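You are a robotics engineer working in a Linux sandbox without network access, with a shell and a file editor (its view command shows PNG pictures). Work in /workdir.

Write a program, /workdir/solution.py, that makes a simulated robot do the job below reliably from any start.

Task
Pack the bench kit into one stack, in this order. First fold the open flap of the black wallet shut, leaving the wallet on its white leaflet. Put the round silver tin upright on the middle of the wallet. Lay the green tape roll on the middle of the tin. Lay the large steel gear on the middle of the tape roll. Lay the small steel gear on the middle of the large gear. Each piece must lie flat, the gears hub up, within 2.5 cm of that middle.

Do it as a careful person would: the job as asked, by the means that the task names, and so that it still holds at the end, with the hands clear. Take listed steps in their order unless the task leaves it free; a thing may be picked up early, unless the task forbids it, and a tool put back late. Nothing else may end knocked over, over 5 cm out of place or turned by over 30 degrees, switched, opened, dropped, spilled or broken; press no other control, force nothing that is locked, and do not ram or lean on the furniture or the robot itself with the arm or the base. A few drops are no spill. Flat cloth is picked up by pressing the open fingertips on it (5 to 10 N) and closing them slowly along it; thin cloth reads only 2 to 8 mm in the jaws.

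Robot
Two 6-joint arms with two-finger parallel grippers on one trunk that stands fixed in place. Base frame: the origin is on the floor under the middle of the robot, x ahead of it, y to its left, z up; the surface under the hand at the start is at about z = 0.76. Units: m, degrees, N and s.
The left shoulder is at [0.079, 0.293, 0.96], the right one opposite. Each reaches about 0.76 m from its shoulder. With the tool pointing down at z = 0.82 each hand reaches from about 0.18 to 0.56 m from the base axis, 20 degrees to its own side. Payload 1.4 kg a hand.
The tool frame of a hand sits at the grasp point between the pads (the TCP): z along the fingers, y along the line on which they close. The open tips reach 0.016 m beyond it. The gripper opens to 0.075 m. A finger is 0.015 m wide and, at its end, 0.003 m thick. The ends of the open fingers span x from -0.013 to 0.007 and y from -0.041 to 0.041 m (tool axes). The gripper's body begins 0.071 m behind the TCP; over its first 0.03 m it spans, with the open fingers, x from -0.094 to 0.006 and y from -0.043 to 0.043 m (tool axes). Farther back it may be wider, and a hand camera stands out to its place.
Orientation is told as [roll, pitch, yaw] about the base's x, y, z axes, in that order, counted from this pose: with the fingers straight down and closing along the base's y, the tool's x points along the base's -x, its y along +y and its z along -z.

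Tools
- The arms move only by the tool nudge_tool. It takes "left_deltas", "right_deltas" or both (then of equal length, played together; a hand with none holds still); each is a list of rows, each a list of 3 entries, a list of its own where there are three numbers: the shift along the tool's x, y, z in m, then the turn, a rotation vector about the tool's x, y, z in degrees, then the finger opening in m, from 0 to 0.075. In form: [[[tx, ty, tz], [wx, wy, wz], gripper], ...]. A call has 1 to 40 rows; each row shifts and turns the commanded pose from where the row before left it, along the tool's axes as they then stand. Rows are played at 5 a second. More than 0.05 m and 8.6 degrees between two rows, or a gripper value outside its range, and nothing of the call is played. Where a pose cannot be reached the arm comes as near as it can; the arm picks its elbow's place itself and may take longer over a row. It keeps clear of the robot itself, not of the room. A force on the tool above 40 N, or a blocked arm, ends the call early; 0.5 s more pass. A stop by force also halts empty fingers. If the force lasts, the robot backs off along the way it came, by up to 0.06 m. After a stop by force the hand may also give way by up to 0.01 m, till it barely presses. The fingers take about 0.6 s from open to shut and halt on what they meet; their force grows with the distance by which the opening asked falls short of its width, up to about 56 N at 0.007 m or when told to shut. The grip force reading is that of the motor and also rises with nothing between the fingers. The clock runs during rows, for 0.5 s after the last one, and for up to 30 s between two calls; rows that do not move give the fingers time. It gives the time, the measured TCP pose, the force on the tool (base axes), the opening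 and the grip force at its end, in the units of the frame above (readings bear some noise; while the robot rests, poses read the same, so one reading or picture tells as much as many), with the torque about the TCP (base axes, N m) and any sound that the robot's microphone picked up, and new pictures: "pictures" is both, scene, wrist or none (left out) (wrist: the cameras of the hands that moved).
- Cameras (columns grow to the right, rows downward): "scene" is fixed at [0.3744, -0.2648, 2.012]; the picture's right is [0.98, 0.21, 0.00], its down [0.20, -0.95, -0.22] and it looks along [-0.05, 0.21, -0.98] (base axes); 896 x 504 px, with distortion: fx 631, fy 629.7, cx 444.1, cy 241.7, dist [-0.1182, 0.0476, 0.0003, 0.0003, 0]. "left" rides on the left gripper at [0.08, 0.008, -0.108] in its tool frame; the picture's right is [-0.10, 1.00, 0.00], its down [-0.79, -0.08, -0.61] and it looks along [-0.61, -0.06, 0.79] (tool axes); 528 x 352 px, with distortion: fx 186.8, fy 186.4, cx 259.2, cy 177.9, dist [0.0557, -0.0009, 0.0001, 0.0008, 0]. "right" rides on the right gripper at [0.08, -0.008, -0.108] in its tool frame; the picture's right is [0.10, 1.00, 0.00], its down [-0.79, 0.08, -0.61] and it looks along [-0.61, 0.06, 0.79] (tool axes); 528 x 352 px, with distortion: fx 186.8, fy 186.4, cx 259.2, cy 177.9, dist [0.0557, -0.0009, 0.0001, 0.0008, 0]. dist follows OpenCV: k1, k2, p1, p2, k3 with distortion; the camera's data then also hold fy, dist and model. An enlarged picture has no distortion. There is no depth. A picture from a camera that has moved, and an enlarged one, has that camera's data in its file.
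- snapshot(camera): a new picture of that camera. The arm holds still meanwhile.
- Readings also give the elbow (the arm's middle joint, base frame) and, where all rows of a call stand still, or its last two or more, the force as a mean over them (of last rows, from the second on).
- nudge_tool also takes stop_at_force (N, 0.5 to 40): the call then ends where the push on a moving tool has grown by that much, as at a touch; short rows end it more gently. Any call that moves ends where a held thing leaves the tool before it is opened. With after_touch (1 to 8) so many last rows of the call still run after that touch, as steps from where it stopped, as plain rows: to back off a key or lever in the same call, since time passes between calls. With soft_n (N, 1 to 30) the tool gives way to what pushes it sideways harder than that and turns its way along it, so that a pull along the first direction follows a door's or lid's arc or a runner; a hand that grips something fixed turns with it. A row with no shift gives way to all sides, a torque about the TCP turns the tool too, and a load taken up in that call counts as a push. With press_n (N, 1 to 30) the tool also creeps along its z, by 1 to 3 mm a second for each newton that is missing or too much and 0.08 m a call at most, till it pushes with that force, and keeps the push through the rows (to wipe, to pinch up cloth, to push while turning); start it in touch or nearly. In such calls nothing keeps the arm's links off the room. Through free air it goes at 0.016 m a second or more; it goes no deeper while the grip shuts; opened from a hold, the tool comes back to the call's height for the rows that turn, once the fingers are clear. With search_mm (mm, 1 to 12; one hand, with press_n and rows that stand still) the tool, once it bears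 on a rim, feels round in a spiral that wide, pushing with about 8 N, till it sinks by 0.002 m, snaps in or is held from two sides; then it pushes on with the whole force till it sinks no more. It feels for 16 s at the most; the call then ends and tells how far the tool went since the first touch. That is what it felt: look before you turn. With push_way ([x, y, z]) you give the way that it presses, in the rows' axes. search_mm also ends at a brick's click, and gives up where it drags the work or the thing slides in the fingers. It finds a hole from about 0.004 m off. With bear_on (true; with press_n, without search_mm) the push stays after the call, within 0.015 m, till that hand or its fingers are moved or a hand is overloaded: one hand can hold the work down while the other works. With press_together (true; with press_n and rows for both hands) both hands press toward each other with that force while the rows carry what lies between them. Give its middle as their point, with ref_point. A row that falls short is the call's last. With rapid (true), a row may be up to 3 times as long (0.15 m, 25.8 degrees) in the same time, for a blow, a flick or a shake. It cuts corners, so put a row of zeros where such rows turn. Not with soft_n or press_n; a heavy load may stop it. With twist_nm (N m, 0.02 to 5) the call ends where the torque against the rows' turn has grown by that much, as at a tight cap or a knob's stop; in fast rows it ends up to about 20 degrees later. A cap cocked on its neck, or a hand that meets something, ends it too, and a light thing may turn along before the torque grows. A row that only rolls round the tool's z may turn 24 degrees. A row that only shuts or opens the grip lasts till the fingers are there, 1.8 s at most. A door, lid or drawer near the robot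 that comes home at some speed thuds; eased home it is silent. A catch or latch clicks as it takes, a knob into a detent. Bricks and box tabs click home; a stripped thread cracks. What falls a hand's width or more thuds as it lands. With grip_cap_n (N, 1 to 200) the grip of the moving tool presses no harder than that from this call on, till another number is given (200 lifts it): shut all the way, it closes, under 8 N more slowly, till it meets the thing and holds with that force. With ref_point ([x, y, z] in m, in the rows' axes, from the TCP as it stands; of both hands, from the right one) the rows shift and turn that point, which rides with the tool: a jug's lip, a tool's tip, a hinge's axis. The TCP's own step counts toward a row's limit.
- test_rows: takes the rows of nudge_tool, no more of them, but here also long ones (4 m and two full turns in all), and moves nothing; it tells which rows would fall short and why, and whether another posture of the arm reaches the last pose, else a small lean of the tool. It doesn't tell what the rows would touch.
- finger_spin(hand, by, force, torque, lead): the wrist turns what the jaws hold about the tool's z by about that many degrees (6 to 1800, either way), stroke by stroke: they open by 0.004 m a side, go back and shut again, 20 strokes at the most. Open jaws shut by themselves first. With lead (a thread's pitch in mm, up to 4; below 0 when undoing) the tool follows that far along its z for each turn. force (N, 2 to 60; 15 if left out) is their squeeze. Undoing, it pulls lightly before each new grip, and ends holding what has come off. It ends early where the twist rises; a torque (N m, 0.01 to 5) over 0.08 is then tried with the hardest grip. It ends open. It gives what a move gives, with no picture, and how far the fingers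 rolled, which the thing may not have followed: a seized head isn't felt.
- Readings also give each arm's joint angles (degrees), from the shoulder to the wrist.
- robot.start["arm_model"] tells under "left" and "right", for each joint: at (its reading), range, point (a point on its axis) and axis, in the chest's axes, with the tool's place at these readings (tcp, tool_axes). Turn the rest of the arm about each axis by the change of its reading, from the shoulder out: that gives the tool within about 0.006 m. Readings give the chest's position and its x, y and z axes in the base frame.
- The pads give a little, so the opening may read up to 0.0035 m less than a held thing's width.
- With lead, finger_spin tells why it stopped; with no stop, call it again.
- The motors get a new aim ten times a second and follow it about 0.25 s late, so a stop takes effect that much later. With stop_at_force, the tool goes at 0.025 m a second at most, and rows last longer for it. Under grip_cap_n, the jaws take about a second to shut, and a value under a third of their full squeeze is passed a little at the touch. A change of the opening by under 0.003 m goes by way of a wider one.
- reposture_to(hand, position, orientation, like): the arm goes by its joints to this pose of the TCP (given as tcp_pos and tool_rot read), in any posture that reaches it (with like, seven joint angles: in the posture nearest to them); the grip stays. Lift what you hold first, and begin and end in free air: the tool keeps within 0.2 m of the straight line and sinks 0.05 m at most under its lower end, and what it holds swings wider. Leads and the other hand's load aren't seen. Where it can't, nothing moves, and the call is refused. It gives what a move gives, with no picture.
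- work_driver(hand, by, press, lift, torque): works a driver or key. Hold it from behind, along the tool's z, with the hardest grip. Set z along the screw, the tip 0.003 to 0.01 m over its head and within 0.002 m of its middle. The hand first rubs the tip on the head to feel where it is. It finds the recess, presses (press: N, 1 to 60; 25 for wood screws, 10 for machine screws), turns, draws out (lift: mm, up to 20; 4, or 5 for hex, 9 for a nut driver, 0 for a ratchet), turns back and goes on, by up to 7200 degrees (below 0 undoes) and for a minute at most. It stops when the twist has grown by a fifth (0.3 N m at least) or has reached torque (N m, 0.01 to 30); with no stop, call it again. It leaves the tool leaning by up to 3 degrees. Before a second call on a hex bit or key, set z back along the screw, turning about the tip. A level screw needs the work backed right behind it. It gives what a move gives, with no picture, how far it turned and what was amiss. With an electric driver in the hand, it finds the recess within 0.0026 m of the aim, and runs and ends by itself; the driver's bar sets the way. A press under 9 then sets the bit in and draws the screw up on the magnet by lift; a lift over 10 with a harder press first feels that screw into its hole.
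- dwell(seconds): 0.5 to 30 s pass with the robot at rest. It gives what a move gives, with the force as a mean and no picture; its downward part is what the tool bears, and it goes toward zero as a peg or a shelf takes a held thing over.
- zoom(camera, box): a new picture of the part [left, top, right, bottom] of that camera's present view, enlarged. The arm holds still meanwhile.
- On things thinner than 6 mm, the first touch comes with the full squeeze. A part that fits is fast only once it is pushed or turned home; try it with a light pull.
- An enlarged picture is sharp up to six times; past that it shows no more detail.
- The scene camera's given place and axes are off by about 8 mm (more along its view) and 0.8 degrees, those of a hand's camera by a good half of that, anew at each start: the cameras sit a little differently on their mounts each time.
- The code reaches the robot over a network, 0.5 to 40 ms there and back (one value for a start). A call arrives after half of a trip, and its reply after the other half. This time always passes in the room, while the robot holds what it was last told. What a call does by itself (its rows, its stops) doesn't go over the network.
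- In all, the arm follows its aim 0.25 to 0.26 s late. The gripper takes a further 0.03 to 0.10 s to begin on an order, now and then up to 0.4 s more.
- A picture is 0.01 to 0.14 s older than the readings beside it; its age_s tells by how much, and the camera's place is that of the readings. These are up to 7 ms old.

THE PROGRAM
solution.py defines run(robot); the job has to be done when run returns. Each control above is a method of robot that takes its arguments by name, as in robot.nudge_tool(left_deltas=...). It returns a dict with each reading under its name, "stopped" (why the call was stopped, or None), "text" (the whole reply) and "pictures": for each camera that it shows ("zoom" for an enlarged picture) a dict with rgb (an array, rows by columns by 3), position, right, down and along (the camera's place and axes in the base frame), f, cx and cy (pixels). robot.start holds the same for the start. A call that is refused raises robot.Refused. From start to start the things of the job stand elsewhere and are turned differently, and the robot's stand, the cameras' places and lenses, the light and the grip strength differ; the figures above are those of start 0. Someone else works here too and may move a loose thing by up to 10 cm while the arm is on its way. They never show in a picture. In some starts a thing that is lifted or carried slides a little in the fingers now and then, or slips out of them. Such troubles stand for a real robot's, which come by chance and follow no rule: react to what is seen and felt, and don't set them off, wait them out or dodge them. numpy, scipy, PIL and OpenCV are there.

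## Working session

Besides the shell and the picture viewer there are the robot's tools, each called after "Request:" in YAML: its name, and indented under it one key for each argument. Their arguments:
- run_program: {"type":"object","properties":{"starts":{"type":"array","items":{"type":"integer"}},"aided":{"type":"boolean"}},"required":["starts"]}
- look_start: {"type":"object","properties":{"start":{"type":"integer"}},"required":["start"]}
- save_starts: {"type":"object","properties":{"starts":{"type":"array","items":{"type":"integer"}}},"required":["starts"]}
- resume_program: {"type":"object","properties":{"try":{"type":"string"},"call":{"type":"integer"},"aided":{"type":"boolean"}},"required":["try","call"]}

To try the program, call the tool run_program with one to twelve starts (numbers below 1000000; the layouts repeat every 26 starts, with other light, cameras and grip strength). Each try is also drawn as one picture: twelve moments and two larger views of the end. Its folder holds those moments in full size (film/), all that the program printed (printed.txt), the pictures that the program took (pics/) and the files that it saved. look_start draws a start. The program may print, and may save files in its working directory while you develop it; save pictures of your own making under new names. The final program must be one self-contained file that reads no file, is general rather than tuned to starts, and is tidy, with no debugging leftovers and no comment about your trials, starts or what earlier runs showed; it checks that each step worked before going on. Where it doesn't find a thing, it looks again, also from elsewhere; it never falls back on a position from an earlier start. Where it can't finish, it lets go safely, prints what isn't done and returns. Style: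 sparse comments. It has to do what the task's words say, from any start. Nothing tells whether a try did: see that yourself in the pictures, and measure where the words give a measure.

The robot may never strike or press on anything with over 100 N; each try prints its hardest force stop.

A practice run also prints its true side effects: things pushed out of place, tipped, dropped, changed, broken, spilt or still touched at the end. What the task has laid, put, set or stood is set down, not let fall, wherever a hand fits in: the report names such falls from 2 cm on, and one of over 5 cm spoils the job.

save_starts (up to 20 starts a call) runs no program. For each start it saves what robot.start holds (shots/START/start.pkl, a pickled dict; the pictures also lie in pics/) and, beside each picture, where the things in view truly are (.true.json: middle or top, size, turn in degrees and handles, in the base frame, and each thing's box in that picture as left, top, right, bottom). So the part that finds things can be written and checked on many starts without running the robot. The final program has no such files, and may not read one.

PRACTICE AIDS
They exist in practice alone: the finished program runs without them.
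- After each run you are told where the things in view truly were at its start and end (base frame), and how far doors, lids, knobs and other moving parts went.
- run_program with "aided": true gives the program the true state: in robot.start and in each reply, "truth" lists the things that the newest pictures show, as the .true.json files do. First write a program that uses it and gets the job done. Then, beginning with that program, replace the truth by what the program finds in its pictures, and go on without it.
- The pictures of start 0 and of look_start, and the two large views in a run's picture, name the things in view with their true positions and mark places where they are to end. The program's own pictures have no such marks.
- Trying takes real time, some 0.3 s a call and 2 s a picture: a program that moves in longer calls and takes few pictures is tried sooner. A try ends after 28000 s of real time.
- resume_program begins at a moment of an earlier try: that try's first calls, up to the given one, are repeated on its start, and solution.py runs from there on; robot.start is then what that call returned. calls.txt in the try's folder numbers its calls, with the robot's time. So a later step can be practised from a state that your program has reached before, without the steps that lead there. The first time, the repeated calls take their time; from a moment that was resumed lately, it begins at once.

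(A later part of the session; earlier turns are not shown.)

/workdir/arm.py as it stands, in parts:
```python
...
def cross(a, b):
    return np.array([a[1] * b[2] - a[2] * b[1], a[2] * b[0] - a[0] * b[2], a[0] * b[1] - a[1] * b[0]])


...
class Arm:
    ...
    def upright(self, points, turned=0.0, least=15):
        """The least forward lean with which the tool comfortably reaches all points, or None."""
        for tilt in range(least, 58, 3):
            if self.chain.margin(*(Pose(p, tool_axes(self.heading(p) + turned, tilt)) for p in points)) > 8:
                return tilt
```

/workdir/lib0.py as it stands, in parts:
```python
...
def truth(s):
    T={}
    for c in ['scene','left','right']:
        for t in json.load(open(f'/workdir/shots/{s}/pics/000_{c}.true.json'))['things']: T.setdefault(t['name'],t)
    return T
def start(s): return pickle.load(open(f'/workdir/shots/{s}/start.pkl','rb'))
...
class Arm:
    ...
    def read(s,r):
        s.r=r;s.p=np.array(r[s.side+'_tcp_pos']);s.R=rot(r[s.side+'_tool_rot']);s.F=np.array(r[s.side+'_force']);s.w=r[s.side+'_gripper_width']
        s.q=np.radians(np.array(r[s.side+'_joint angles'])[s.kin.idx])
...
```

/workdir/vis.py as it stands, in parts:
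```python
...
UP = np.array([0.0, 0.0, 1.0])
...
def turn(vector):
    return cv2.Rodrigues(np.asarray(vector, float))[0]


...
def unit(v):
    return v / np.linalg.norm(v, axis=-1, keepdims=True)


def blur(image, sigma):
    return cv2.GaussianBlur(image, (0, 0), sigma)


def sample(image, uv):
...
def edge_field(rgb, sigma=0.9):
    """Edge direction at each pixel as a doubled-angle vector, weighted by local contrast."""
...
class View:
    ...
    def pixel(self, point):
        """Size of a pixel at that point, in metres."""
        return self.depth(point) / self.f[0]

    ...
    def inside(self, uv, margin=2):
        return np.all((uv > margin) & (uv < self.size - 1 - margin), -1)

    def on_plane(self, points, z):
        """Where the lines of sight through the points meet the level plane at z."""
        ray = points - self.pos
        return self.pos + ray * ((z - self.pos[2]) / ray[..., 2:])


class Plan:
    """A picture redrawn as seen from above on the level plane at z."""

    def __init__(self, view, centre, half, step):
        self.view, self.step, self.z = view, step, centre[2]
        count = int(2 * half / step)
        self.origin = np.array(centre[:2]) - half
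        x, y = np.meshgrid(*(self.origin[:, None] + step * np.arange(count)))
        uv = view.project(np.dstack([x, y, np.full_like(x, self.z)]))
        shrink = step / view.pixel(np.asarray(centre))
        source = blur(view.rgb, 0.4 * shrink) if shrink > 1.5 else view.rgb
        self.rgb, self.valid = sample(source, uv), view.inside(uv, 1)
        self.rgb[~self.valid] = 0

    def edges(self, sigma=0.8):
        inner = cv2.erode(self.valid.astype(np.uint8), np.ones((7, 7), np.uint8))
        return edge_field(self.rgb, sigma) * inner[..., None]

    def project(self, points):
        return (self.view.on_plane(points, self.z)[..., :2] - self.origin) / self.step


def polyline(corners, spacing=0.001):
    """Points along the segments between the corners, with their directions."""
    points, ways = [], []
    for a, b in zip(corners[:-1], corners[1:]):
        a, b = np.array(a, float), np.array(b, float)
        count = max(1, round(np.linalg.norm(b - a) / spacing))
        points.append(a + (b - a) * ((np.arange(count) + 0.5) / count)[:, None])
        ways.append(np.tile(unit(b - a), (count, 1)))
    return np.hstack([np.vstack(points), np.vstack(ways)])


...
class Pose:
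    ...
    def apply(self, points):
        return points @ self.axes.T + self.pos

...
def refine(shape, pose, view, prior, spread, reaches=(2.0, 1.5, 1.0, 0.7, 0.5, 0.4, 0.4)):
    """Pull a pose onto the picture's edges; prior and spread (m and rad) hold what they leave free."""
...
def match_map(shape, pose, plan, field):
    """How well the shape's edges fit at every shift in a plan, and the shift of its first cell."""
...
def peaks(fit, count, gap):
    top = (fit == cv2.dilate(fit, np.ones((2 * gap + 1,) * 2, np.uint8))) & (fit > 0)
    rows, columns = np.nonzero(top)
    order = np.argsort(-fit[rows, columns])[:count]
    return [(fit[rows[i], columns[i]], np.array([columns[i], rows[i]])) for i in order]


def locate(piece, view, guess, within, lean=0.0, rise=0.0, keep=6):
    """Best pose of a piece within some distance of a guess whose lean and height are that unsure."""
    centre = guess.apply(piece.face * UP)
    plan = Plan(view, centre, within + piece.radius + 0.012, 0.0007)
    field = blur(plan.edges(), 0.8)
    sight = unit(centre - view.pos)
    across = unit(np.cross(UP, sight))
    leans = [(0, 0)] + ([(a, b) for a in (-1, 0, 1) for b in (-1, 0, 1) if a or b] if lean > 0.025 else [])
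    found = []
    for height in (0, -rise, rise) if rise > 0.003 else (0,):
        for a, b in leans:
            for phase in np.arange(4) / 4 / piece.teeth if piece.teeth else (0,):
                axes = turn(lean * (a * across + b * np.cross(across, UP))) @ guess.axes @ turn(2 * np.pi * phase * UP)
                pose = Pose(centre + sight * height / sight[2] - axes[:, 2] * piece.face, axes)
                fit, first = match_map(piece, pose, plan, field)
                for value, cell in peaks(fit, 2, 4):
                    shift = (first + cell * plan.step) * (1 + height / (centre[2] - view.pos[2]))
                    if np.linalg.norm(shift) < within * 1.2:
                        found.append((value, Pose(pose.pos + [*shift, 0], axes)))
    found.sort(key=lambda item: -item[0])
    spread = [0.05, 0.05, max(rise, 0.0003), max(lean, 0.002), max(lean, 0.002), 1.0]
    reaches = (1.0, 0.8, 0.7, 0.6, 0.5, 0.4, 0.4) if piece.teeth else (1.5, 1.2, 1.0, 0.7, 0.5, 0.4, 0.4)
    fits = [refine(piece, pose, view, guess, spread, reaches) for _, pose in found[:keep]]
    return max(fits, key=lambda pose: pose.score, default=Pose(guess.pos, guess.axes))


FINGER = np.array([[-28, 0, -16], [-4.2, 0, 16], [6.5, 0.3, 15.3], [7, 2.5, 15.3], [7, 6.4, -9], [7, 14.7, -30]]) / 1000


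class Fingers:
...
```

```bash
cd /workdir && cat lib0.py dev.py t_fit.py last.sh t_tab.py t_plan.py t_wal2.py mont.py; python3 t_tab.py; ls runs
```

```text
import numpy as np, json, pickle
from scipy.spatial.transform import Rotation as Rot
R0=np.diag([-1.,1,-1]); Z=np.array([0,0,1.])
def rot(rpy): return Rot.from_euler('xyz',rpy,degrees=True).as_matrix()@R0
def rpy(R): return Rot.from_matrix(R@R0).as_euler('xyz',degrees=True)
def rv(v): return Rot.from_rotvec(v).as_matrix()
def logR(R): return Rot.from_matrix(R).as_rotvec()
def tool(head,tilt,roll=0):
    return Rot.from_euler('ZYX',[head,-tilt,roll],degrees=True).as_matrix()@R0
class Kin:
    def __init__(s,start,side):
        m=start['arm_model'][side]; s.idx=[i for i in range(7) if np.linalg.norm(m['axis'][i])>.5]
        A=np.array(start['chest axes']).T; o=np.array(start['chest position'])
        s.at=np.radians(np.array(m['at'])[s.idx]); s.rng=np.radians(np.array(m['range'])[s.idx])
        s.pt=np.array(m['point'])[s.idx]@A.T+o; s.ax=np.array(m['axis'])[s.idx]@A.T
        s.ax/=np.linalg.norm(s.ax,axis=1)[:,None]
        s.p=A@np.array(m['tcp'])+o; s.R=Rot.from_matrix(A@np.array(m['tool_axes']).T).as_matrix()
    def fk(s,q):
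        R=np.eye(3);t=np.zeros(3);W=[];P=[]
        for w,p,d in zip(s.ax,s.pt,q-s.at):
            W.append(R@w);P.append(R@p+t)
            K=np.array([[0,-w[2],w[1]],[w[2],0,-w[0]],[-w[1],w[0],0]])
            E=np.eye(3)+np.sin(d)*K+(1-np.cos(d))*K@K
            t=t+R@(p-E@p);R=R@E
        p=R@s.p+t;W=np.array(W);P=np.array(P)
        return p,R@s.R,np.vstack([np.cross(W,p-P).T,W.T]),P
    def ik(s,p,R,q=None):
        q=s.at.copy() if q is None else q.copy()
        for i in range(60):
            a,B,J,_=s.fk(q); e=np.r_[p-a,.2*logR(R@B.T)]
            if np.linalg.norm(e)<2e-5: break
            J=J*np.array([1,1,1,.2,.2,.2])[:,None]
            d=J.T@np.linalg.solve(J@J.T+1e-5*np.eye(6),e)
            q=np.clip(q+d*min(1,.4/np.abs(d).max()),s.rng[:,0],s.rng[:,1])
        return q,np.linalg.norm(e)
def truth(s):
    T={}
    for c in ['scene','left','right']:
        for t in json.load(open(f'/workdir/shots/{s}/pics/000_{c}.true.json'))['things']: T.setdefault(t['name'],t)
    return T
def start(s): return pickle.load(open(f'/workdir/shots/{s}/start.pkl','rb'))
import cv2
class Cam:
    def __init__(s,p):
        s.pos=np.array(p['position'],float); s.R=Rot.from_matrix(np.array([p['right'],p['down'],p['along']],float).T).as_matrix()
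        s.K=np.array([[p['f'],0,p['cx']],[0,p.get('fy',p['f']),p['cy']],[0,0,1.]]); s.d=np.array(p.get('dist',[0]*5),float); s.rgb=p.get('rgb')
    def proj(s,P):
        P=np.asarray(P,float); c=(P.reshape(-1,3)-s.pos)@s.R
        x,y=c[:,0]/c[:,2],c[:,1]/c[:,2]; r=x*x+y*y; k1,k2,p1,p2,k3=s.d; g=1+r*(k1+r*(k2+r*k3))
        u=x*g+2*p1*x*y+p2*(r+2*x*x); v=y*g+p1*(r+2*y*y)+2*p2*x*y
        return np.c_[u*s.K[0,0]+s.K[0,2],v*s.K[1,1]+s.K[1,2]].reshape(P.shape[:-1]+(2,))
    def ray(s,uv):
        uv=np.asarray(uv,float); n=cv2.undistortPoints(uv.reshape(-1,1,2),s.K,s.d).reshape(-1,2)
        return (np.c_[n,np.ones(len(n))]@s.R.T).reshape(uv.shape[:-1]+(3,))
    def hit(s,uv,z):
        d=s.ray(uv); return s.pos+d*((z-s.pos[2])/d[...,2])[...,None]
def loadcam(base):
    from PIL import Image
    p=json.load(open(base+'.json')); p['rgb']=np.array(Image.open(base+'.png').convert('RGB')); return Cam(p)
class Arm:
    def __init__(s,robot,side):
        s.robot=robot;s.side=side;s.kin=Kin(robot.start,side);s.read(robot.start);s.cp,s.cR=s.p.copy(),s.R.copy();s.g=.075
    def read(s,r):
        s.r=r;s.p=np.array(r[s.side+'_tcp_pos']);s.R=rot(r[s.side+'_tool_rot']);s.F=np.array(r[s.side+'_force']);s.w=r[s.side+'_gripper_width']
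        s.q=np.radians(np.array(r[s.side+'_joint angles'])[s.kin.idx])
    def rows(s,way,step=.03,turn=8):
        rows=[];p,R=s.cp,s.cR
        for P,Q in way:
            w=logR(R.T@Q);n=max(1,int(np.ceil(max(np.linalg.norm(P-p)/step,np.degrees(np.linalg.norm(w))/turn))))
            for i in range(n):
                rows.append([((R@rv(w*i/n)).T@(P-p)/n).tolist(),np.degrees(w/n).tolist(),s.g])
            p,R=np.array(P,float),Q
        return rows,p,R
    def go(s,way,step=.03,turn=8,hold=0,**kw):
        rows,p,R=s.rows([(np.array(a,float),b) for a,b in way],step,turn); rows+=[[[0,0,0],[0,0,0],s.g]]*hold
        for i in range(0,len(rows),40):
            r=s.robot.nudge_tool(**{s.side+'_deltas':rows[i:i+40]},**kw);s.read(r)
            if r['stopped']:
                print('stopped',r['stopped']);s.cp,s.cR=s.p.copy(),s.R.copy();return r
        s.cp,s.cR=p,R
        if np.linalg.norm(s.p-p)>.04 or np.linalg.norm(logR(s.R@R.T))>.09: print('RESYNC',s.p,p); s.cp,s.cR=s.p.copy(),s.R.copy()
        return r
    def qc(s): return s.kin.ik(s.cp,s.cR,s.q)[0]
    def qm(s): return s.kin.ik(s.p,s.R,s.q)[0]
    def goq(s,qs,deg=6,**kw):
        way=[];q=s.qc()
        for Q in qs:
            n=max(1,int(np.ceil(np.degrees(np.abs(Q-q).max())/deg)))
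            way+=[s.kin.fk(q+(Q-q)*(i+1)/n)[:2] for i in range(n)];q=Q
        return s.go(way,step=.049,turn=8.5,**kw)
    def park(s):
        q=s.qc();up=np.radians([0,5,92,62,90,0]);up[0]=q[0];P=up.copy();P[0]=np.radians(-70)
        if s.cp[2]<.93: s.go([([s.cp[0],s.cp[1],s.cp[2]+.05],s.cR)])
        return s.goq([up,P])
    def goto(s,p,R,**kw):
        hi=np.array([p[0],p[1],max(p[2],.93)]);q,e=s.kin.ik(hi,R)
        q0=s.qc()
        if abs(q0[0]-q[0])>.8: q0[0]=q[0];s.goq([q0,q])
        else: s.goq([q])
        return s.go([(p,R)],**kw)
    def grip(s,g,n=3,**kw):
        s.g=g;r=s.robot.nudge_tool(**{s.side+'_deltas':[[[0,0,0],[0,0,0],g]]*n},**kw);s.read(r);return r
    def log(s,tag=''):
        qc,_=s.kin.ik(s.cp,s.cR,s.q);qm,_=s.kin.ik(s.p,s.R,s.q)
        print(tag,'t',s.r['time'],'p',s.p,'err mm',((s.p-s.cp)*1e3).round(1),'rot',np.degrees(logR(s.R@s.cR.T)).round(1),'dq',np.degrees(qm-qc).round(2),'F',s.F,'w',s.w)
def things(r): return {t['name']:t for t in r.get('truth',[])}
import sys,pickle
from arm import *
np.set_printoptions(precision=3,suppress=True,linewidth=200)
def things(r): return {t['name']:t for t in r.get('truth',[])}
def zoom_at(robot,camera,view,point,half):
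    uv=view.project(np.array(point)); h=half/view.pixel(np.array(point))*np.array([1,view.size[1]/view.size[0]])
    h=np.minimum(h,view.size/2-1); uv=np.clip(uv,h,view.size-h-1)
    return robot.zoom(camera=camera,box=[int(v) for v in (*(uv-h),*(uv+h))])
def heading(a,p): 
    d=np.array(p)-a.chain.points[0]; return np.degrees(np.arctan2(d[1],d[0]))
import pickle,sys,time
from vis import *
from mont import montage
N={'grease tin':TIN,'insulating tape':TAPE,'large spur gear':LARGE,'small spur gear':SMALL}
def draw(view,shape,pose,im=None,hidden=None,col=(255,0,0)):
    im=view.rgb.copy() if im is None else im
    for u in drawn(shape,pose,view,view)[1]:
        x,y=int(round(u[0])),int(round(u[1]))
        if 0<=x<im.shape[1] and 0<=y<im.shape[0]: im[y,x]=col
    return im
if __name__=='__main__':
  ims=[];F=[]
  for s in (0,1,3):
    st,T,D=pickle.load(open(f'runs/006_start{s}/data.pkl','rb'))
    for i,d in enumerate(D):
        if d[0]=='wrist' and d[3] is not None:
            _,n,r,z,side,tilt=d[:6]
            v=View(z['pictures']['zoom']);c=np.array([*T[n]['centre'][:2],.76]);t=time.time()
            if not v.inside(v.project(c),60): continue
            p=locate(N[n],v,Pose(c),.02,.05,.006)
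            nrm=p.axes[:,2]
            print(s,side,n[:6],tilt,'sc %.2f'%p.score,'d',(p.pos-c)*1e3,'lean',np.degrees(np.cross(UP,nrm))[:2],'%.1fs'%(time.time()-t))
            F.append((s,side,n,tilt,d[2],z,p.pos,p.axes,c))
            if s==0: ims.append(draw(v,N[n],p))
  montage(ims[:12],'m.png',3)
  pickle.dump(F,open('fits.pkl','wb'))
#!/bin/bash
# usage: last.sh N [glob] : logs of the last N runs, montage of glob
cd /workdir; F=""
for d in $(ls -d runs/*|tail -$1); do echo "== $d"; cat $d/log.txt; [ -n "$2" ] && F="$F $(ls $d/$2)"; done
[ -n "$2" ] && python3 mont.py ${3:-3} ${4:-500} $F
true
from lib0 import *
for n in range(26):
    T=truth(n);s=start(n)
    f=lambda k:'(%.2f,%.2f)'%tuple(T[k]['centre'][:2]) if k in T else 'none'
    print(n,'wal',f('wallet'),'yaw',T['wallet']['yaw'],'ang',T['wallet flap']['now'],'leaf',f('parts leaflet'),'tin',f('grease tin'),'tape',f('insulating tape'),'L',f('large spur gear'),'S',f('small spur gear'),np.round(s['chest position'],3))
from fold import *
from lib0 import start,truth
from mont import montage
import time,sys,pickle
np.set_printoptions(precision=3,suppress=True,linewidth=200)
class R: pass
def hinge_of(T):
    y=np.radians(T['wallet']['yaw']);return Pose(T['wallet flap']['pivot'],turn(y*UP)),T['wallet flap']['now']
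def clear_wallet(g,hinge):
    for x in (-.08,-.04,0,.05): g.clear(hinge.apply(np.array([x,0,0])),.075 if x<0 else .055)
if __name__=='__main__':
  ims=[]
  for n in (3,4,6,9,12,17,24):
    r=R();r.start=start(n);D=pickle.load(open(f'runs/016_start{n}/data.pkl','rb'));T=D['T'];arms=[Arm(r,'left'),Arm(r,'right')];hinge,angle=hinge_of(T);t=time.time()
    v=View(D['scene']);hinge=fit_wallet(v,hinge,[angle],.04,[.02,.02,.001,.01,.01,.2])
    g=Ground(v);clear_wallet(g,hinge)
    im=g.plan.rgb.copy();im[...,0]=np.maximum(im[...,0],g.busy*255)
    try:
        s,h,u=plan_fold(arms,hinge,angle,g)
        print(n,T['wallet']['yaw'],'%.0f'%s.cost,s.info,h and (h.info,round(h.score)),u,'%.1fs'%(time.time()-t))
        for P,col in [(s.entry(angle)[1].apply(hand_points(OPEN)),(0,255,0))]+([(h.cloud,(0,0,255))] if h else []):
            c=((hinge.apply(P)[:,:2]-g.plan.origin)/g.plan.step).astype(int);im[c[:,1],c[:,0]]=col
    except Failed as e: print(n,e)
    c=((hinge.pos[:2]-g.plan.origin)/g.plan.step).astype(int)
    ims.append(np.ascontiguousarray(im[max(0,c[1]-110):c[1]+110,c[0]-110:c[0]+70].transpose(1,0,2)[::-1,::-1]))
  montage(ims,'m.png',4,440)
from wal import *
from lib0 import start,truth
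import time,sys,pickle
for n in range(int(sys.argv[1]),int(sys.argv[2])):
    v=View(start(n)['pictures']['scene']);T=truth(n);t=time.time()
    F=[fit_wallet(v,g,range(0,176,12),.016,[.02,.02,.001,.001,.001,.2],3) for g in wallet_guesses(v,2)]
    f=max(F,key=lambda f:f.merit+on_paper(f,v))
    yaw=np.degrees(np.arctan2(f.axes[1,0],f.axes[0,0]));e=(yaw-T['wallet']['yaw']+180)%360-180;d=np.linalg.norm(f.pos-T['wallet flap']['pivot'])
    print(n,'%.2f %.0f'%(f.score,f.angle),'' if abs(e)<5 and d<.035 else 'BAD %.0f %.0f'%(e,d*1e3),end=' | ')
print(time.time()-t)
import sys
from PIL import Image, ImageDraw
def montage(files,out,cols=2,w=None,label=True):
    ims=[Image.open(f).convert('RGB') if isinstance(f,str) else Image.fromarray(f) for f in files]
    if w: ims=[i.resize((w,int(i.height*w/i.width)),Image.LANCZOS) for i in ims]
    W=max(i.width for i in ims);H=max(i.height for i in ims)
    M=Image.new('RGB',(W*cols,H*((len(ims)+cols-1)//cols)))
    for k,i in enumerate(ims):
        if label and isinstance(files[k],str): ImageDraw.Draw(i).text((2,2),files[k].split('/')[-1],fill=(255,255,0))
        M.paste(i,((k%cols)*W,(k//cols)*H))
    M.save(out)
if __name__=='__main__':
    montage(sys.argv[3:],'m.png',int(sys.argv[1]),int(sys.argv[2]) or None)
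0 wal (0.55,-0.02) yaw 85.0 ang 149.8 leaf (0.53,-0.03) tin (0.43,0.15) tape (0.32,-0.06) L (0.48,-0.17) S (0.28,0.11) [-0.    0.    0.96]
1 wal (0.66,0.01) yaw -82.0 ang 150.3 leaf (0.67,0.02) tin (0.53,0.15) tape (0.45,-0.03) L (0.57,-0.21) S (0.45,0.18) [0.   0.   0.96]
2 wal (0.51,-0.01) yaw -59.0 ang 149.2 leaf (0.52,-0.00) tin (0.43,0.15) tape (0.32,-0.05) L (0.39,-0.15) S (0.33,0.15) [-0.    0.    0.96]
3 wal (0.60,-0.04) yaw -78.0 ang 149.6 leaf (0.62,-0.03) tin (0.48,0.15) tape (0.40,-0.17) L (0.54,-0.27) S (0.46,0.02) [ 0.   -0.    0.96]
4 wal (0.43,-0.11) yaw 144.0 ang 149.6 leaf (0.43,-0.12) tin (0.48,0.10) tape (0.41,-0.35) L (0.55,-0.26) S (0.34,0.04) [-0.    0.    0.96]
5 wal (0.58,-0.08) yaw -23.0 ang 149.8 leaf (0.59,-0.06) tin (0.53,0.10) tape (0.46,-0.08) L (0.51,-0.23) S (0.38,-0.01) [0.   0.   0.96]
6 wal (0.44,0.44) yaw 69.0 ang 150.0 leaf none tin (0.27,0.48) tape (0.57,0.14) L (0.49,0.17) S (0.30,0.25) [ 0.   -0.    0.96]
7 wal (0.60,-0.03) yaw 62.0 ang 150.5 leaf (0.58,-0.02) tin (0.48,0.15) tape (0.48,-0.11) L (0.50,-0.19) S (0.46,0.06) [-0.   -0.    0.96]
8 wal (0.48,-0.09) yaw -81.0 ang 148.6 leaf (0.49,-0.08) tin (0.43,0.15) tape (0.36,-0.22) L (0.37,-0.13) S (0.35,0.08) [-0.    0.    0.96]
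9 wal (0.63,-0.07) yaw -71.0 ang 125.6 leaf (0.64,-0.07) tin (0.48,0.10) tape (0.42,-0.07) L (0.50,-0.22) S (0.33,-0.01) [-0.   -0.    0.96]
10 wal (0.54,-0.04) yaw -168.0 ang 150.0 leaf (0.55,-0.05) tin (0.43,0.15) tape (0.31,-0.29) L (0.45,-0.15) S (0.40,0.06) [0.   0.   0.96]
11 wal (0.54,0.04) yaw 66.0 ang 149.2 leaf (0.52,0.05) tin (0.48,0.20) tape (0.40,-0.16) L (0.53,-0.28) S (0.35,-0.03) [-0.   -0.    0.96]
12 wal (0.48,0.01) yaw -43.0 ang 149.2 leaf (0.48,0.02) tin (0.43,0.20) tape (0.31,-0.06) L (0.49,-0.28) S (0.34,0.21) [0.   0.   0.96]
13 wal (0.55,-0.03) yaw 92.0 ang 150.2 leaf none tin (0.43,0.10) tape (0.50,-0.26) L (0.46,-0.37) S (0.43,-0.09) [ 0.   -0.    0.96]
14 wal (0.54,-0.09) yaw 40.0 ang 149.7 leaf (0.53,-0.08) tin (0.48,0.10) tape (0.51,-0.34) L (0.43,-0.24) S (0.35,-0.12) [0.   0.   0.96]
15 wal (0.60,-0.00) yaw 76.0 ang 150.6 leaf (0.59,-0.00) tin (0.48,0.20) tape (0.39,-0.20) L (0.51,-0.23) S (0.43,0.01) [ 0.   -0.    0.96]
16 wal (0.56,0.03) yaw -58.0 ang 149.8 leaf none tin (0.43,0.20) tape (0.31,-0.04) L (0.41,-0.21) S (0.40,-0.04) [-0.   -0.    0.96]
17 wal (0.60,0.08) yaw 0.0 ang 149.2 leaf (0.60,0.10) tin (0.48,0.20) tape (0.42,-0.01) L (0.47,-0.21) S (0.49,0.08) [-0.    0.    0.96]
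18 wal (0.57,0.00) yaw -89.0 ang 150.9 leaf (0.59,0.01) tin (0.43,0.10) tape (0.32,-0.26) L (0.45,-0.12) S (0.33,-0.12) [ 0.   -0.    0.96]
19 wal (0.59,0.07) yaw 13.0 ang 150.4 leaf (0.58,0.08) tin (0.48,0.20) tape (0.45,-0.25) L (0.54,-0.17) S (0.46,0.01) [-0.    0.    0.96]
20 wal (0.61,0.04) yaw -23.0 ang 149.7 leaf (0.61,0.05) tin (0.48,0.20) tape (0.38,-0.12) L (0.53,-0.23) S (0.46,-0.03) [-0.    0.    0.96]
21 wal (0.60,-0.08) yaw 27.0 ang 149.2 leaf (0.59,-0.07) tin (0.48,0.10) tape (0.47,-0.14) L (0.41,-0.27) S (0.39,0.05) [-0.    0.    0.96]
22 wal (0.47,-0.04) yaw -78.0 ang 149.2 leaf (0.49,-0.04) tin (0.43,0.15) tape (0.42,-0.28) L (0.39,-0.18) S (0.35,-0.04) [ 0.   -0.    0.96]
23 wal (0.51,-0.01) yaw 11.0 ang 149.7 leaf (0.51,0.00) tin (0.48,0.15) tape (0.40,-0.20) L (0.49,-0.25) S (0.35,0.17) [ 0.   -0.    0.96]
24 wal (0.59,-0.04) yaw 141.0 ang 149.2 leaf (0.59,-0.06) tin (0.48,0.10) tape (0.43,-0.29) L (0.52,-0.25) S (0.41,-0.07) [-0.   -0.    0.96]
25 wal (0.60,0.05) yaw -107.0 ang 150.5 leaf (0.62,0.04) tin (0.48,0.15) tape (0.46,-0.23) L (0.48,-0.06) S (0.33,0.06) [-0.    0.    0.96]
003_start0
004_start0
005_start0
005_start1
005_start3
006_start0
006_start1
006_start3
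007_start22
008_start22
009_start0
010_start0
011_start0
012_start0
013_start0
014_start0
014_start10
014_start23
014_start6
015_start6
016_start12
016_start17
016_start24
016_start3
016_start4
016_start6
016_start9
017_start0
017_start17
018_start17
018_start24
018_start3
018_start6
```

View /workdir/start0/pics/000_scene.png

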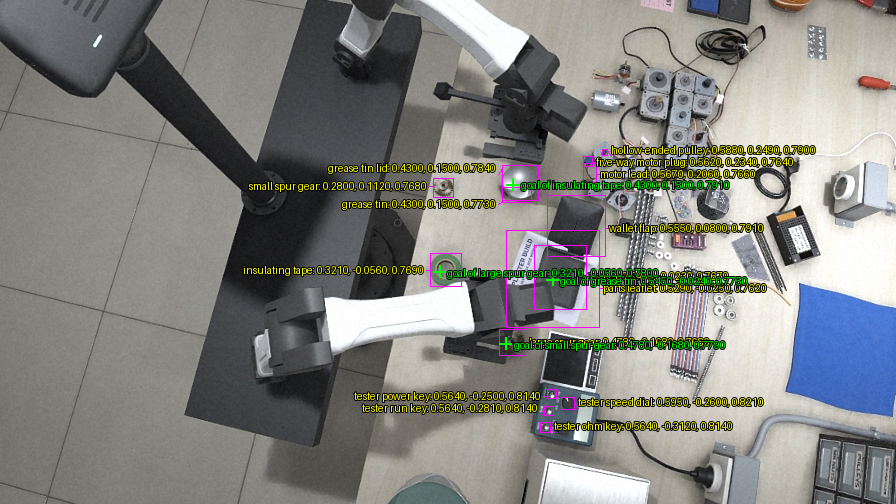

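View /workdir/m.png

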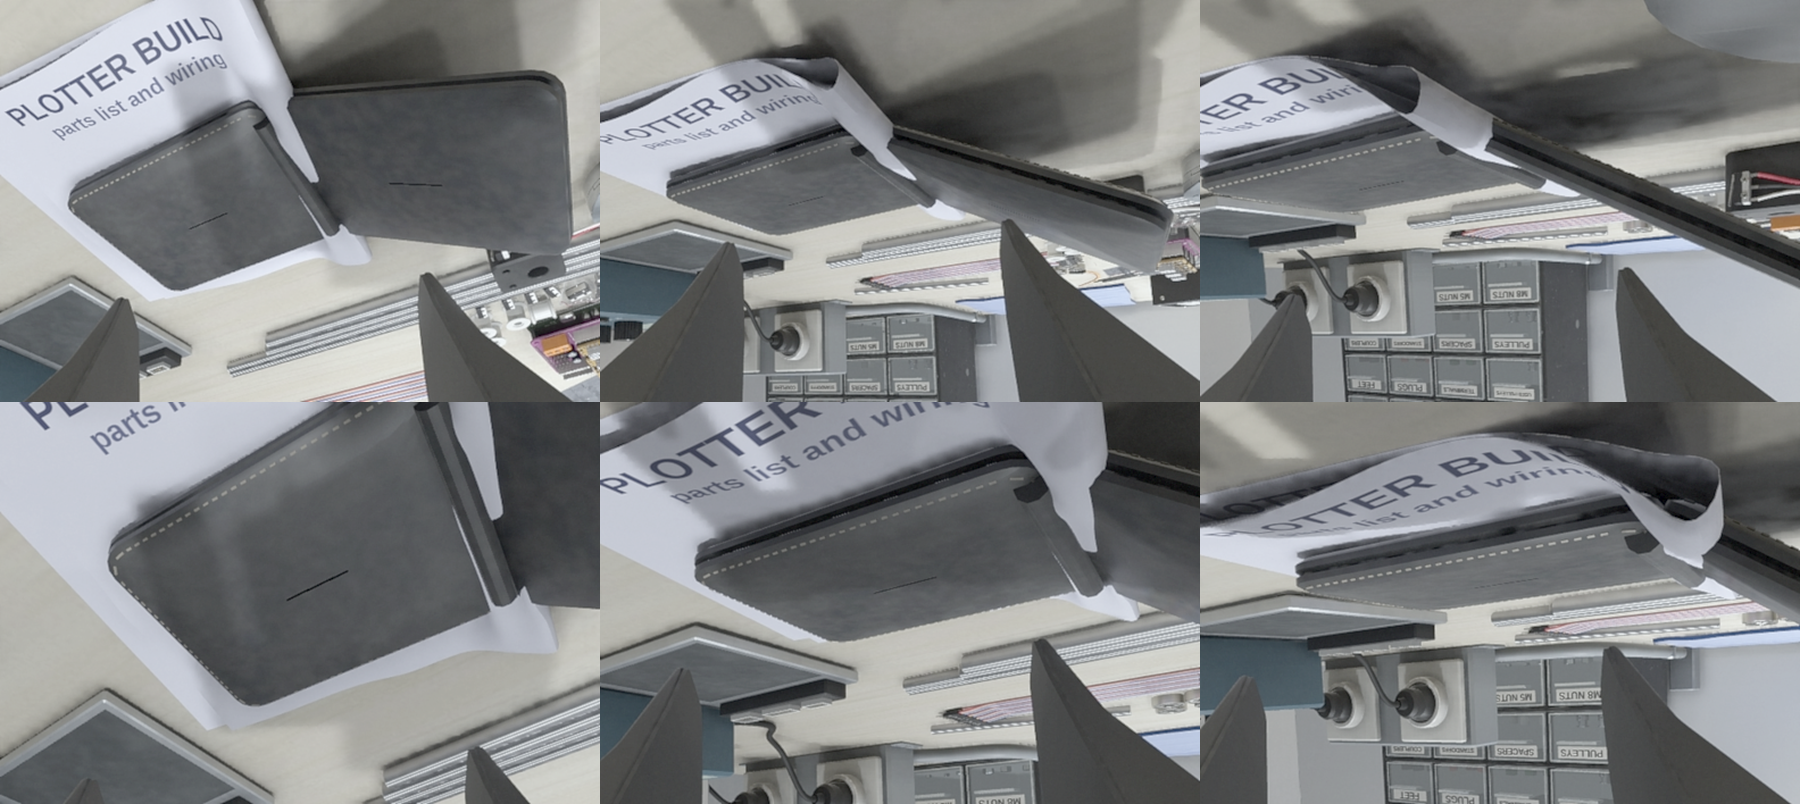

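```bash
cd /workdir && python3 - <<'E'
import re
s=open('vis.py').read()
a=s.index('    def on_plane(self');b=s.index('def polyline')
s=s[:a].rstrip()+'''


class Plan:
    """A picture redrawn on the plane through a centre that faces up, or some other way."""

    def __init__(self, view, centre, half, step, normal=UP):
        self.view, self.step, self.normal, self.level = view, step, normal, centre @ normal
        first = np.array([1.0, 0, 0]) if normal is UP else unit(np.cross(view.axes[:, 1], normal))
        self.basis = np.array([first, np.cross(normal, first)])
        self.origin = self.basis @ centre - half
        grid = np.dstack(np.meshgrid(*(self.origin[:, None] + step * np.arange(int(2 * half / step)))))
        uv = view.project(grid @ self.basis + self.level * normal)
        shrink = step / view.pixel(centre)
        source = blur(view.rgb, 0.4 * shrink) if shrink > 1.5 else view.rgb
        self.rgb, self.valid = sample(source, uv), view.inside(uv, 1)
        self.rgb[~self.valid] = 0

    def edges(self, sigma=0.8):
        inner = cv2.erode(self.valid.astype(np.uint8), np.ones((7, 7), np.uint8))
        return edge_field(self.rgb, sigma) * inner[..., None]

    def scale(self, points):
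        """How much larger things at those points are drawn than they are."""
        return (self.level - self.view.pos @ self.normal) / ((points - self.view.pos) @ self.normal)

    def project(self, points):
        met = self.view.pos + (points - self.view.pos) * self.scale(points)[..., None]
        return (met @ self.basis.T - self.origin) / self.step


'''+s[b:]
a=s.index('def locate(piece');b=s.index('FINGER = ')
s=s[:a]+'''def locate(piece, view, guess, within, lean=0.0, rise=0.0, keep=6):
    """Best pose of a piece within some distance of a guess whose lean and height are that unsure."""
    centre = guess.apply(piece.face * UP)
    sight = unit(centre - view.pos)
    plan = Plan(view, centre, within + piece.radius + 0.012, 0.0007, UP if within > 1.5 * rise > -1 and sight[2] < -0.35 else -sight)
    field = blur(plan.edges(), 0.8)
    across = unit(np.cross(UP, sight))
    leans = [(0, 0)] + ([(a, b) for a in (-1, 0, 1) for b in (-1, 0, 1) if a or b] if lean > 0.025 else [])
    span = rise if plan.normal is UP else within
    found = []
    for depth in np.linspace(-span, span, 1 + 2 * round(span / 0.006)) if span > 0.003 else (0,):
        middle = centre + sight * depth / (sight @ plan.normal)
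        for a, b in leans:
            for phase in np.arange(4) / 4 / piece.teeth if piece.teeth else (0,):
                axes = turn(lean * (a * across + b * np.cross(across, UP))) @ guess.axes @ turn(2 * np.pi * phase * UP)
                pose = Pose(middle - axes[:, 2] * piece.face, axes)
                fit, first = match_map(piece, pose, plan, field)
                for value, cell in peaks(fit, 2, 4):
                    shift = (first + cell * plan.step) @ plan.basis / plan.scale(middle)
                    if np.linalg.norm(shift) < within * 1.2:
                        found.append((value, Pose(pose.pos + shift, axes)))
    found.sort(key=lambda item: -item[0])
    spread = [0.05, 0.05, max(rise, 0.0003), max(lean, 0.002), max(lean, 0.002), 1.0]
    reaches = (1.0, 0.8, 0.7, 0.6, 0.5, 0.4, 0.4) if piece.teeth else (1.5, 1.2, 1.0, 0.7, 0.5, 0.4, 0.4)
    fits = [refine(piece, pose, view, guess, spread, reaches) for _, pose in found[:keep]]
    return max(fits, key=lambda pose: pose.score, default=Pose(guess.pos, guess.axes))


'''+s[b:]
s=s.replace("UP if within > 1.5 * rise > -1 and sight[2] < -0.35 else -sight","UP if within > 1.5 * rise and sight[2] < -0.35 else -sight")
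open('vis.py','w').write(s)
E
python3 t_fit.py | head -40
cat > t_reach.py <<'E'
from fold import *
from lib0 import start,truth
class R: pass
for n in range(26):
    r=R();r.start=start(n);T=truth(n);arms=[Arm(r,'left'),Arm(r,'right')];w=np.array(T['wallet']['centre']);out=[]
    for k,z in (('grease tin',.781),('insulating tape',.809),('large spur gear',.828),('small spur gear',.844)):
        p=np.r_[T[k]['centre'][:2],.778];q=np.r_[w[:2],z+.018]
        out.append([a.upright([p,p+.07*UP,q,q+.05*UP],0,6) for a in arms])
    print(n,out)
E
python3 t_reach.py
```

```text
0 left grease 15 sc 0.89 d [-0.70154287  4.35058147 -0.7582534 ] lean [ 1.17548192 -0.94988099] 0.3s
0 left grease 30 sc 0.88 d [-0.19687622  3.56251809 -2.26073077] lean [ 1.72337759 -1.18774257] 0.3s
0 left grease 45 sc 0.87 d [ 0.63121755  3.57023589 -3.49621822] lean [ 2.45713281 -0.99321273] 0.3s
0 left small  15 sc 0.78 d [-0.28638996  5.26420124  0.64200269] lean [ 1.18562978 -0.10218282] 0.5s
0 left small  30 sc 0.82 d [ 0.57543245  5.50792521 -0.88563051] lean [ 1.73722249 -0.66598192] 0.5s
0 left small  45 sc 0.82 d [ 0.73325624  5.72515263 -1.90324134] lean [ 1.75651589 -0.63088493] 0.5s
0 right insula 15 sc 0.98 d [ 0.21212068 -3.95234471  2.93009047] lean [1.30182671 0.53784353] 0.2s
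0 right insula 30 sc 0.98 d [-0.40365725 -3.62338316  2.51724507] lean [1.47354221 0.67010409] 0.2s
0 right insula 45 sc 0.98 d [-0.21530472 -3.71925399  1.35187433] lean [1.57998254 0.7157164 ] 0.2s
0 right large  15 sc 0.74 d [-0.72622261 -4.8551575   1.45090883] lean [0.86248652 0.08425081] 0.6s
0 right large  30 sc 0.84 d [-0.78435222 -4.20017558  1.30798021] lean [1.19119576 0.20390535] 0.5s
0 right large  45 sc 0.82 d [-0.61983146 -4.40648453  0.38213731] lean [1.25091773 0.0441821 ] 0.6s
1 left grease 15 sc 0.90 d [ 0.61969378 -4.25066186  3.35058849] lean [-2.78431207 -1.76547044] 0.3s
1 left grease 30 sc 0.91 d [ 0.2168375  -4.44806016  4.29229339] lean [-1.52244902 -2.09889789] 0.3s
1 left grease 45 sc 0.87 d [-1.10512237 -2.53383071  5.21737104] lean [-0.39216449 -1.87034961] 0.3s
1 left small  15 sc 0.71 d [-1.53664119 -3.85547368  3.6631182 ] lean [-1.58555244 -0.62850993] 0.5s
1 left small  30 sc 0.76 d [-1.9879808  -3.16410864  5.24700436] lean [-1.38181484 -1.11833918] 0.5s
1 left small  45 sc 0.77 d [-2.91889007 -1.38566133  5.58940223] lean [-0.78909387 -1.33553618] 0.5s
1 right insula 15 sc 0.96 d [ 8.81575924 -1.36493655 -4.06405519] lean [-0.91684476 -1.23261285] 0.2s
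1 right insula 30 sc 0.95 d [ 9.90651093 -0.63838593 -2.77891812] lean [-0.58738061 -0.93077789] 0.3s
1 right insula 45 sc 0.96 d [10.21132639  1.14390023 -1.50527194] lean [-0.15333311 -0.63587829] 0.2s
1 right large  15 sc 0.70 d [ 6.27287294 -5.05567421 -5.04519689] lean [-1.39111024 -0.30683111] 0.5s
1 right large  30 sc 0.73 d [ 7.76170322 -4.66190302 -4.06319884] lean [-1.21296331 -0.13225935] 0.6s
1 right large  45 sc 0.71 d [ 9.16724027 -3.4291256  -3.0733967 ] lean [-0.76163476 -0.34430614] 0.6s
3 left grease 15 sc 0.89 d [  5.01093928  -0.36116732 -10.08123127] lean [-0.42838007 -0.44376672] 0.3s
3 left grease 30 sc 0.89 d [ 8.26766546 -1.45491939 -9.63469389] lean [-0.03943135 -0.66622288] 0.3s
3 left grease 45 sc 0.85 d [10.18750929 -2.29458468 -8.11959574] lean [ 0.63090628 -0.29541229] 0.3s
3 left small  15 sc 0.74 d [ 3.48212981 -1.98812076 -6.50091695] lean [0.01972777 0.4808049 ] 0.5s
3 left small  30 sc 0.75 d [ 5.61221909 -3.87164796 -6.31762893] lean [-0.29255476  0.41654102] 0.5s
3 left small  45 sc 0.72 d [ 7.48803616 -4.53751326 -4.85256333] lean [-0.2883735   0.33942131] 0.5s
3 right insula 15 sc 0.99 d [-1.3724907  -0.56804597  3.35487857] lean [ 0.31335834 -2.34542245] 0.2s
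3 right insula 30 sc 0.97 d [-1.88745160e+00  2.80031486e-03  5.55658145e+00] lean [ 0.86373251 -2.17259605] 0.2s
3 right insula 45 sc 0.97 d [-2.88052072 -0.31525369  6.74979475] lean [ 1.35461889 -2.00107446] 0.2s
3 right large  15 sc 0.71 d [-1.35115761 -5.18699389  3.16244287] lean [-0.39078233 -1.80535173] 0.5s
3 right large  30 sc 0.78 d [-1.68942007 -4.8499233   5.15563902] lean [-0.08881561 -2.01901581] 0.6s
3 right large  45 sc 0.78 d [-2.44130936 -4.30774725  6.24299776] lean [ 0.32138534 -2.21391104] 0.6s
0 [[30, 30], [30, 27], [39, 27], [33, 27]]
1 [[48, 51], [51, 54], [None, 54], [51, 57]]
2 [[21, 30], [24, 21], [24, 21], [27, 24]]
3 [[42, 36], [45, 36], [None, 36], [48, 39]]
4 [[21, 30], [None, 6], [None, 6], [27, 6]]
5 [[45, 36], [45, 27], [57, 30], [48, 30]]
6 [[6, None], [18, None], [6, None], [6, None]]
7 [[39, 36], [42, 36], [48, 36], [45, 39]]
8 [[27, 30], [33, 6], [30, 6], [30, 9]]
9 [[54, 36], [54, 36], [54, 39], [57, 39]]
10 [[30, 30], [42, 24], [33, 24], [36, 27]]
11 [[18, 45], [27, 33], [None, 33], [24, 36]]
12 [[12, 39], [15, 18], [None, 18], [18, 27]]
13 [[30, 24], [None, 27], [None, 27], [36, 27]]
14 [[39, 30], [None, 18], [45, 18], [42, 21]]
15 [[39, 45], [39, 39], [57, 39], [42, 42]]
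16 [[27, 39], [30, 36], [36, 36], [30, 39]]
17 [[30, 48], [30, 48], [45, 51], [33, 51]]
18 [[30, 33], [39, 33], [33, 36], [36, 36]]
19 [[27, 45], [51, 45], [51, 48], [33, 48]]
20 [[36, 45], [36, 45], [None, 48], [39, 48]]
21 [[48, 30], [51, 30], [51, 33], [51, 33]]
22 [[18, 30], [54, 9], [27, 12], [24, 12]]
23 [[21, 36], [36, 21], [57, 21], [27, 24]]
24 [[42, 30], [57, 33], [None, 33], [45, 36]]
25 [[33, 45], [48, 45], [36, 45], [36, 48]]
```

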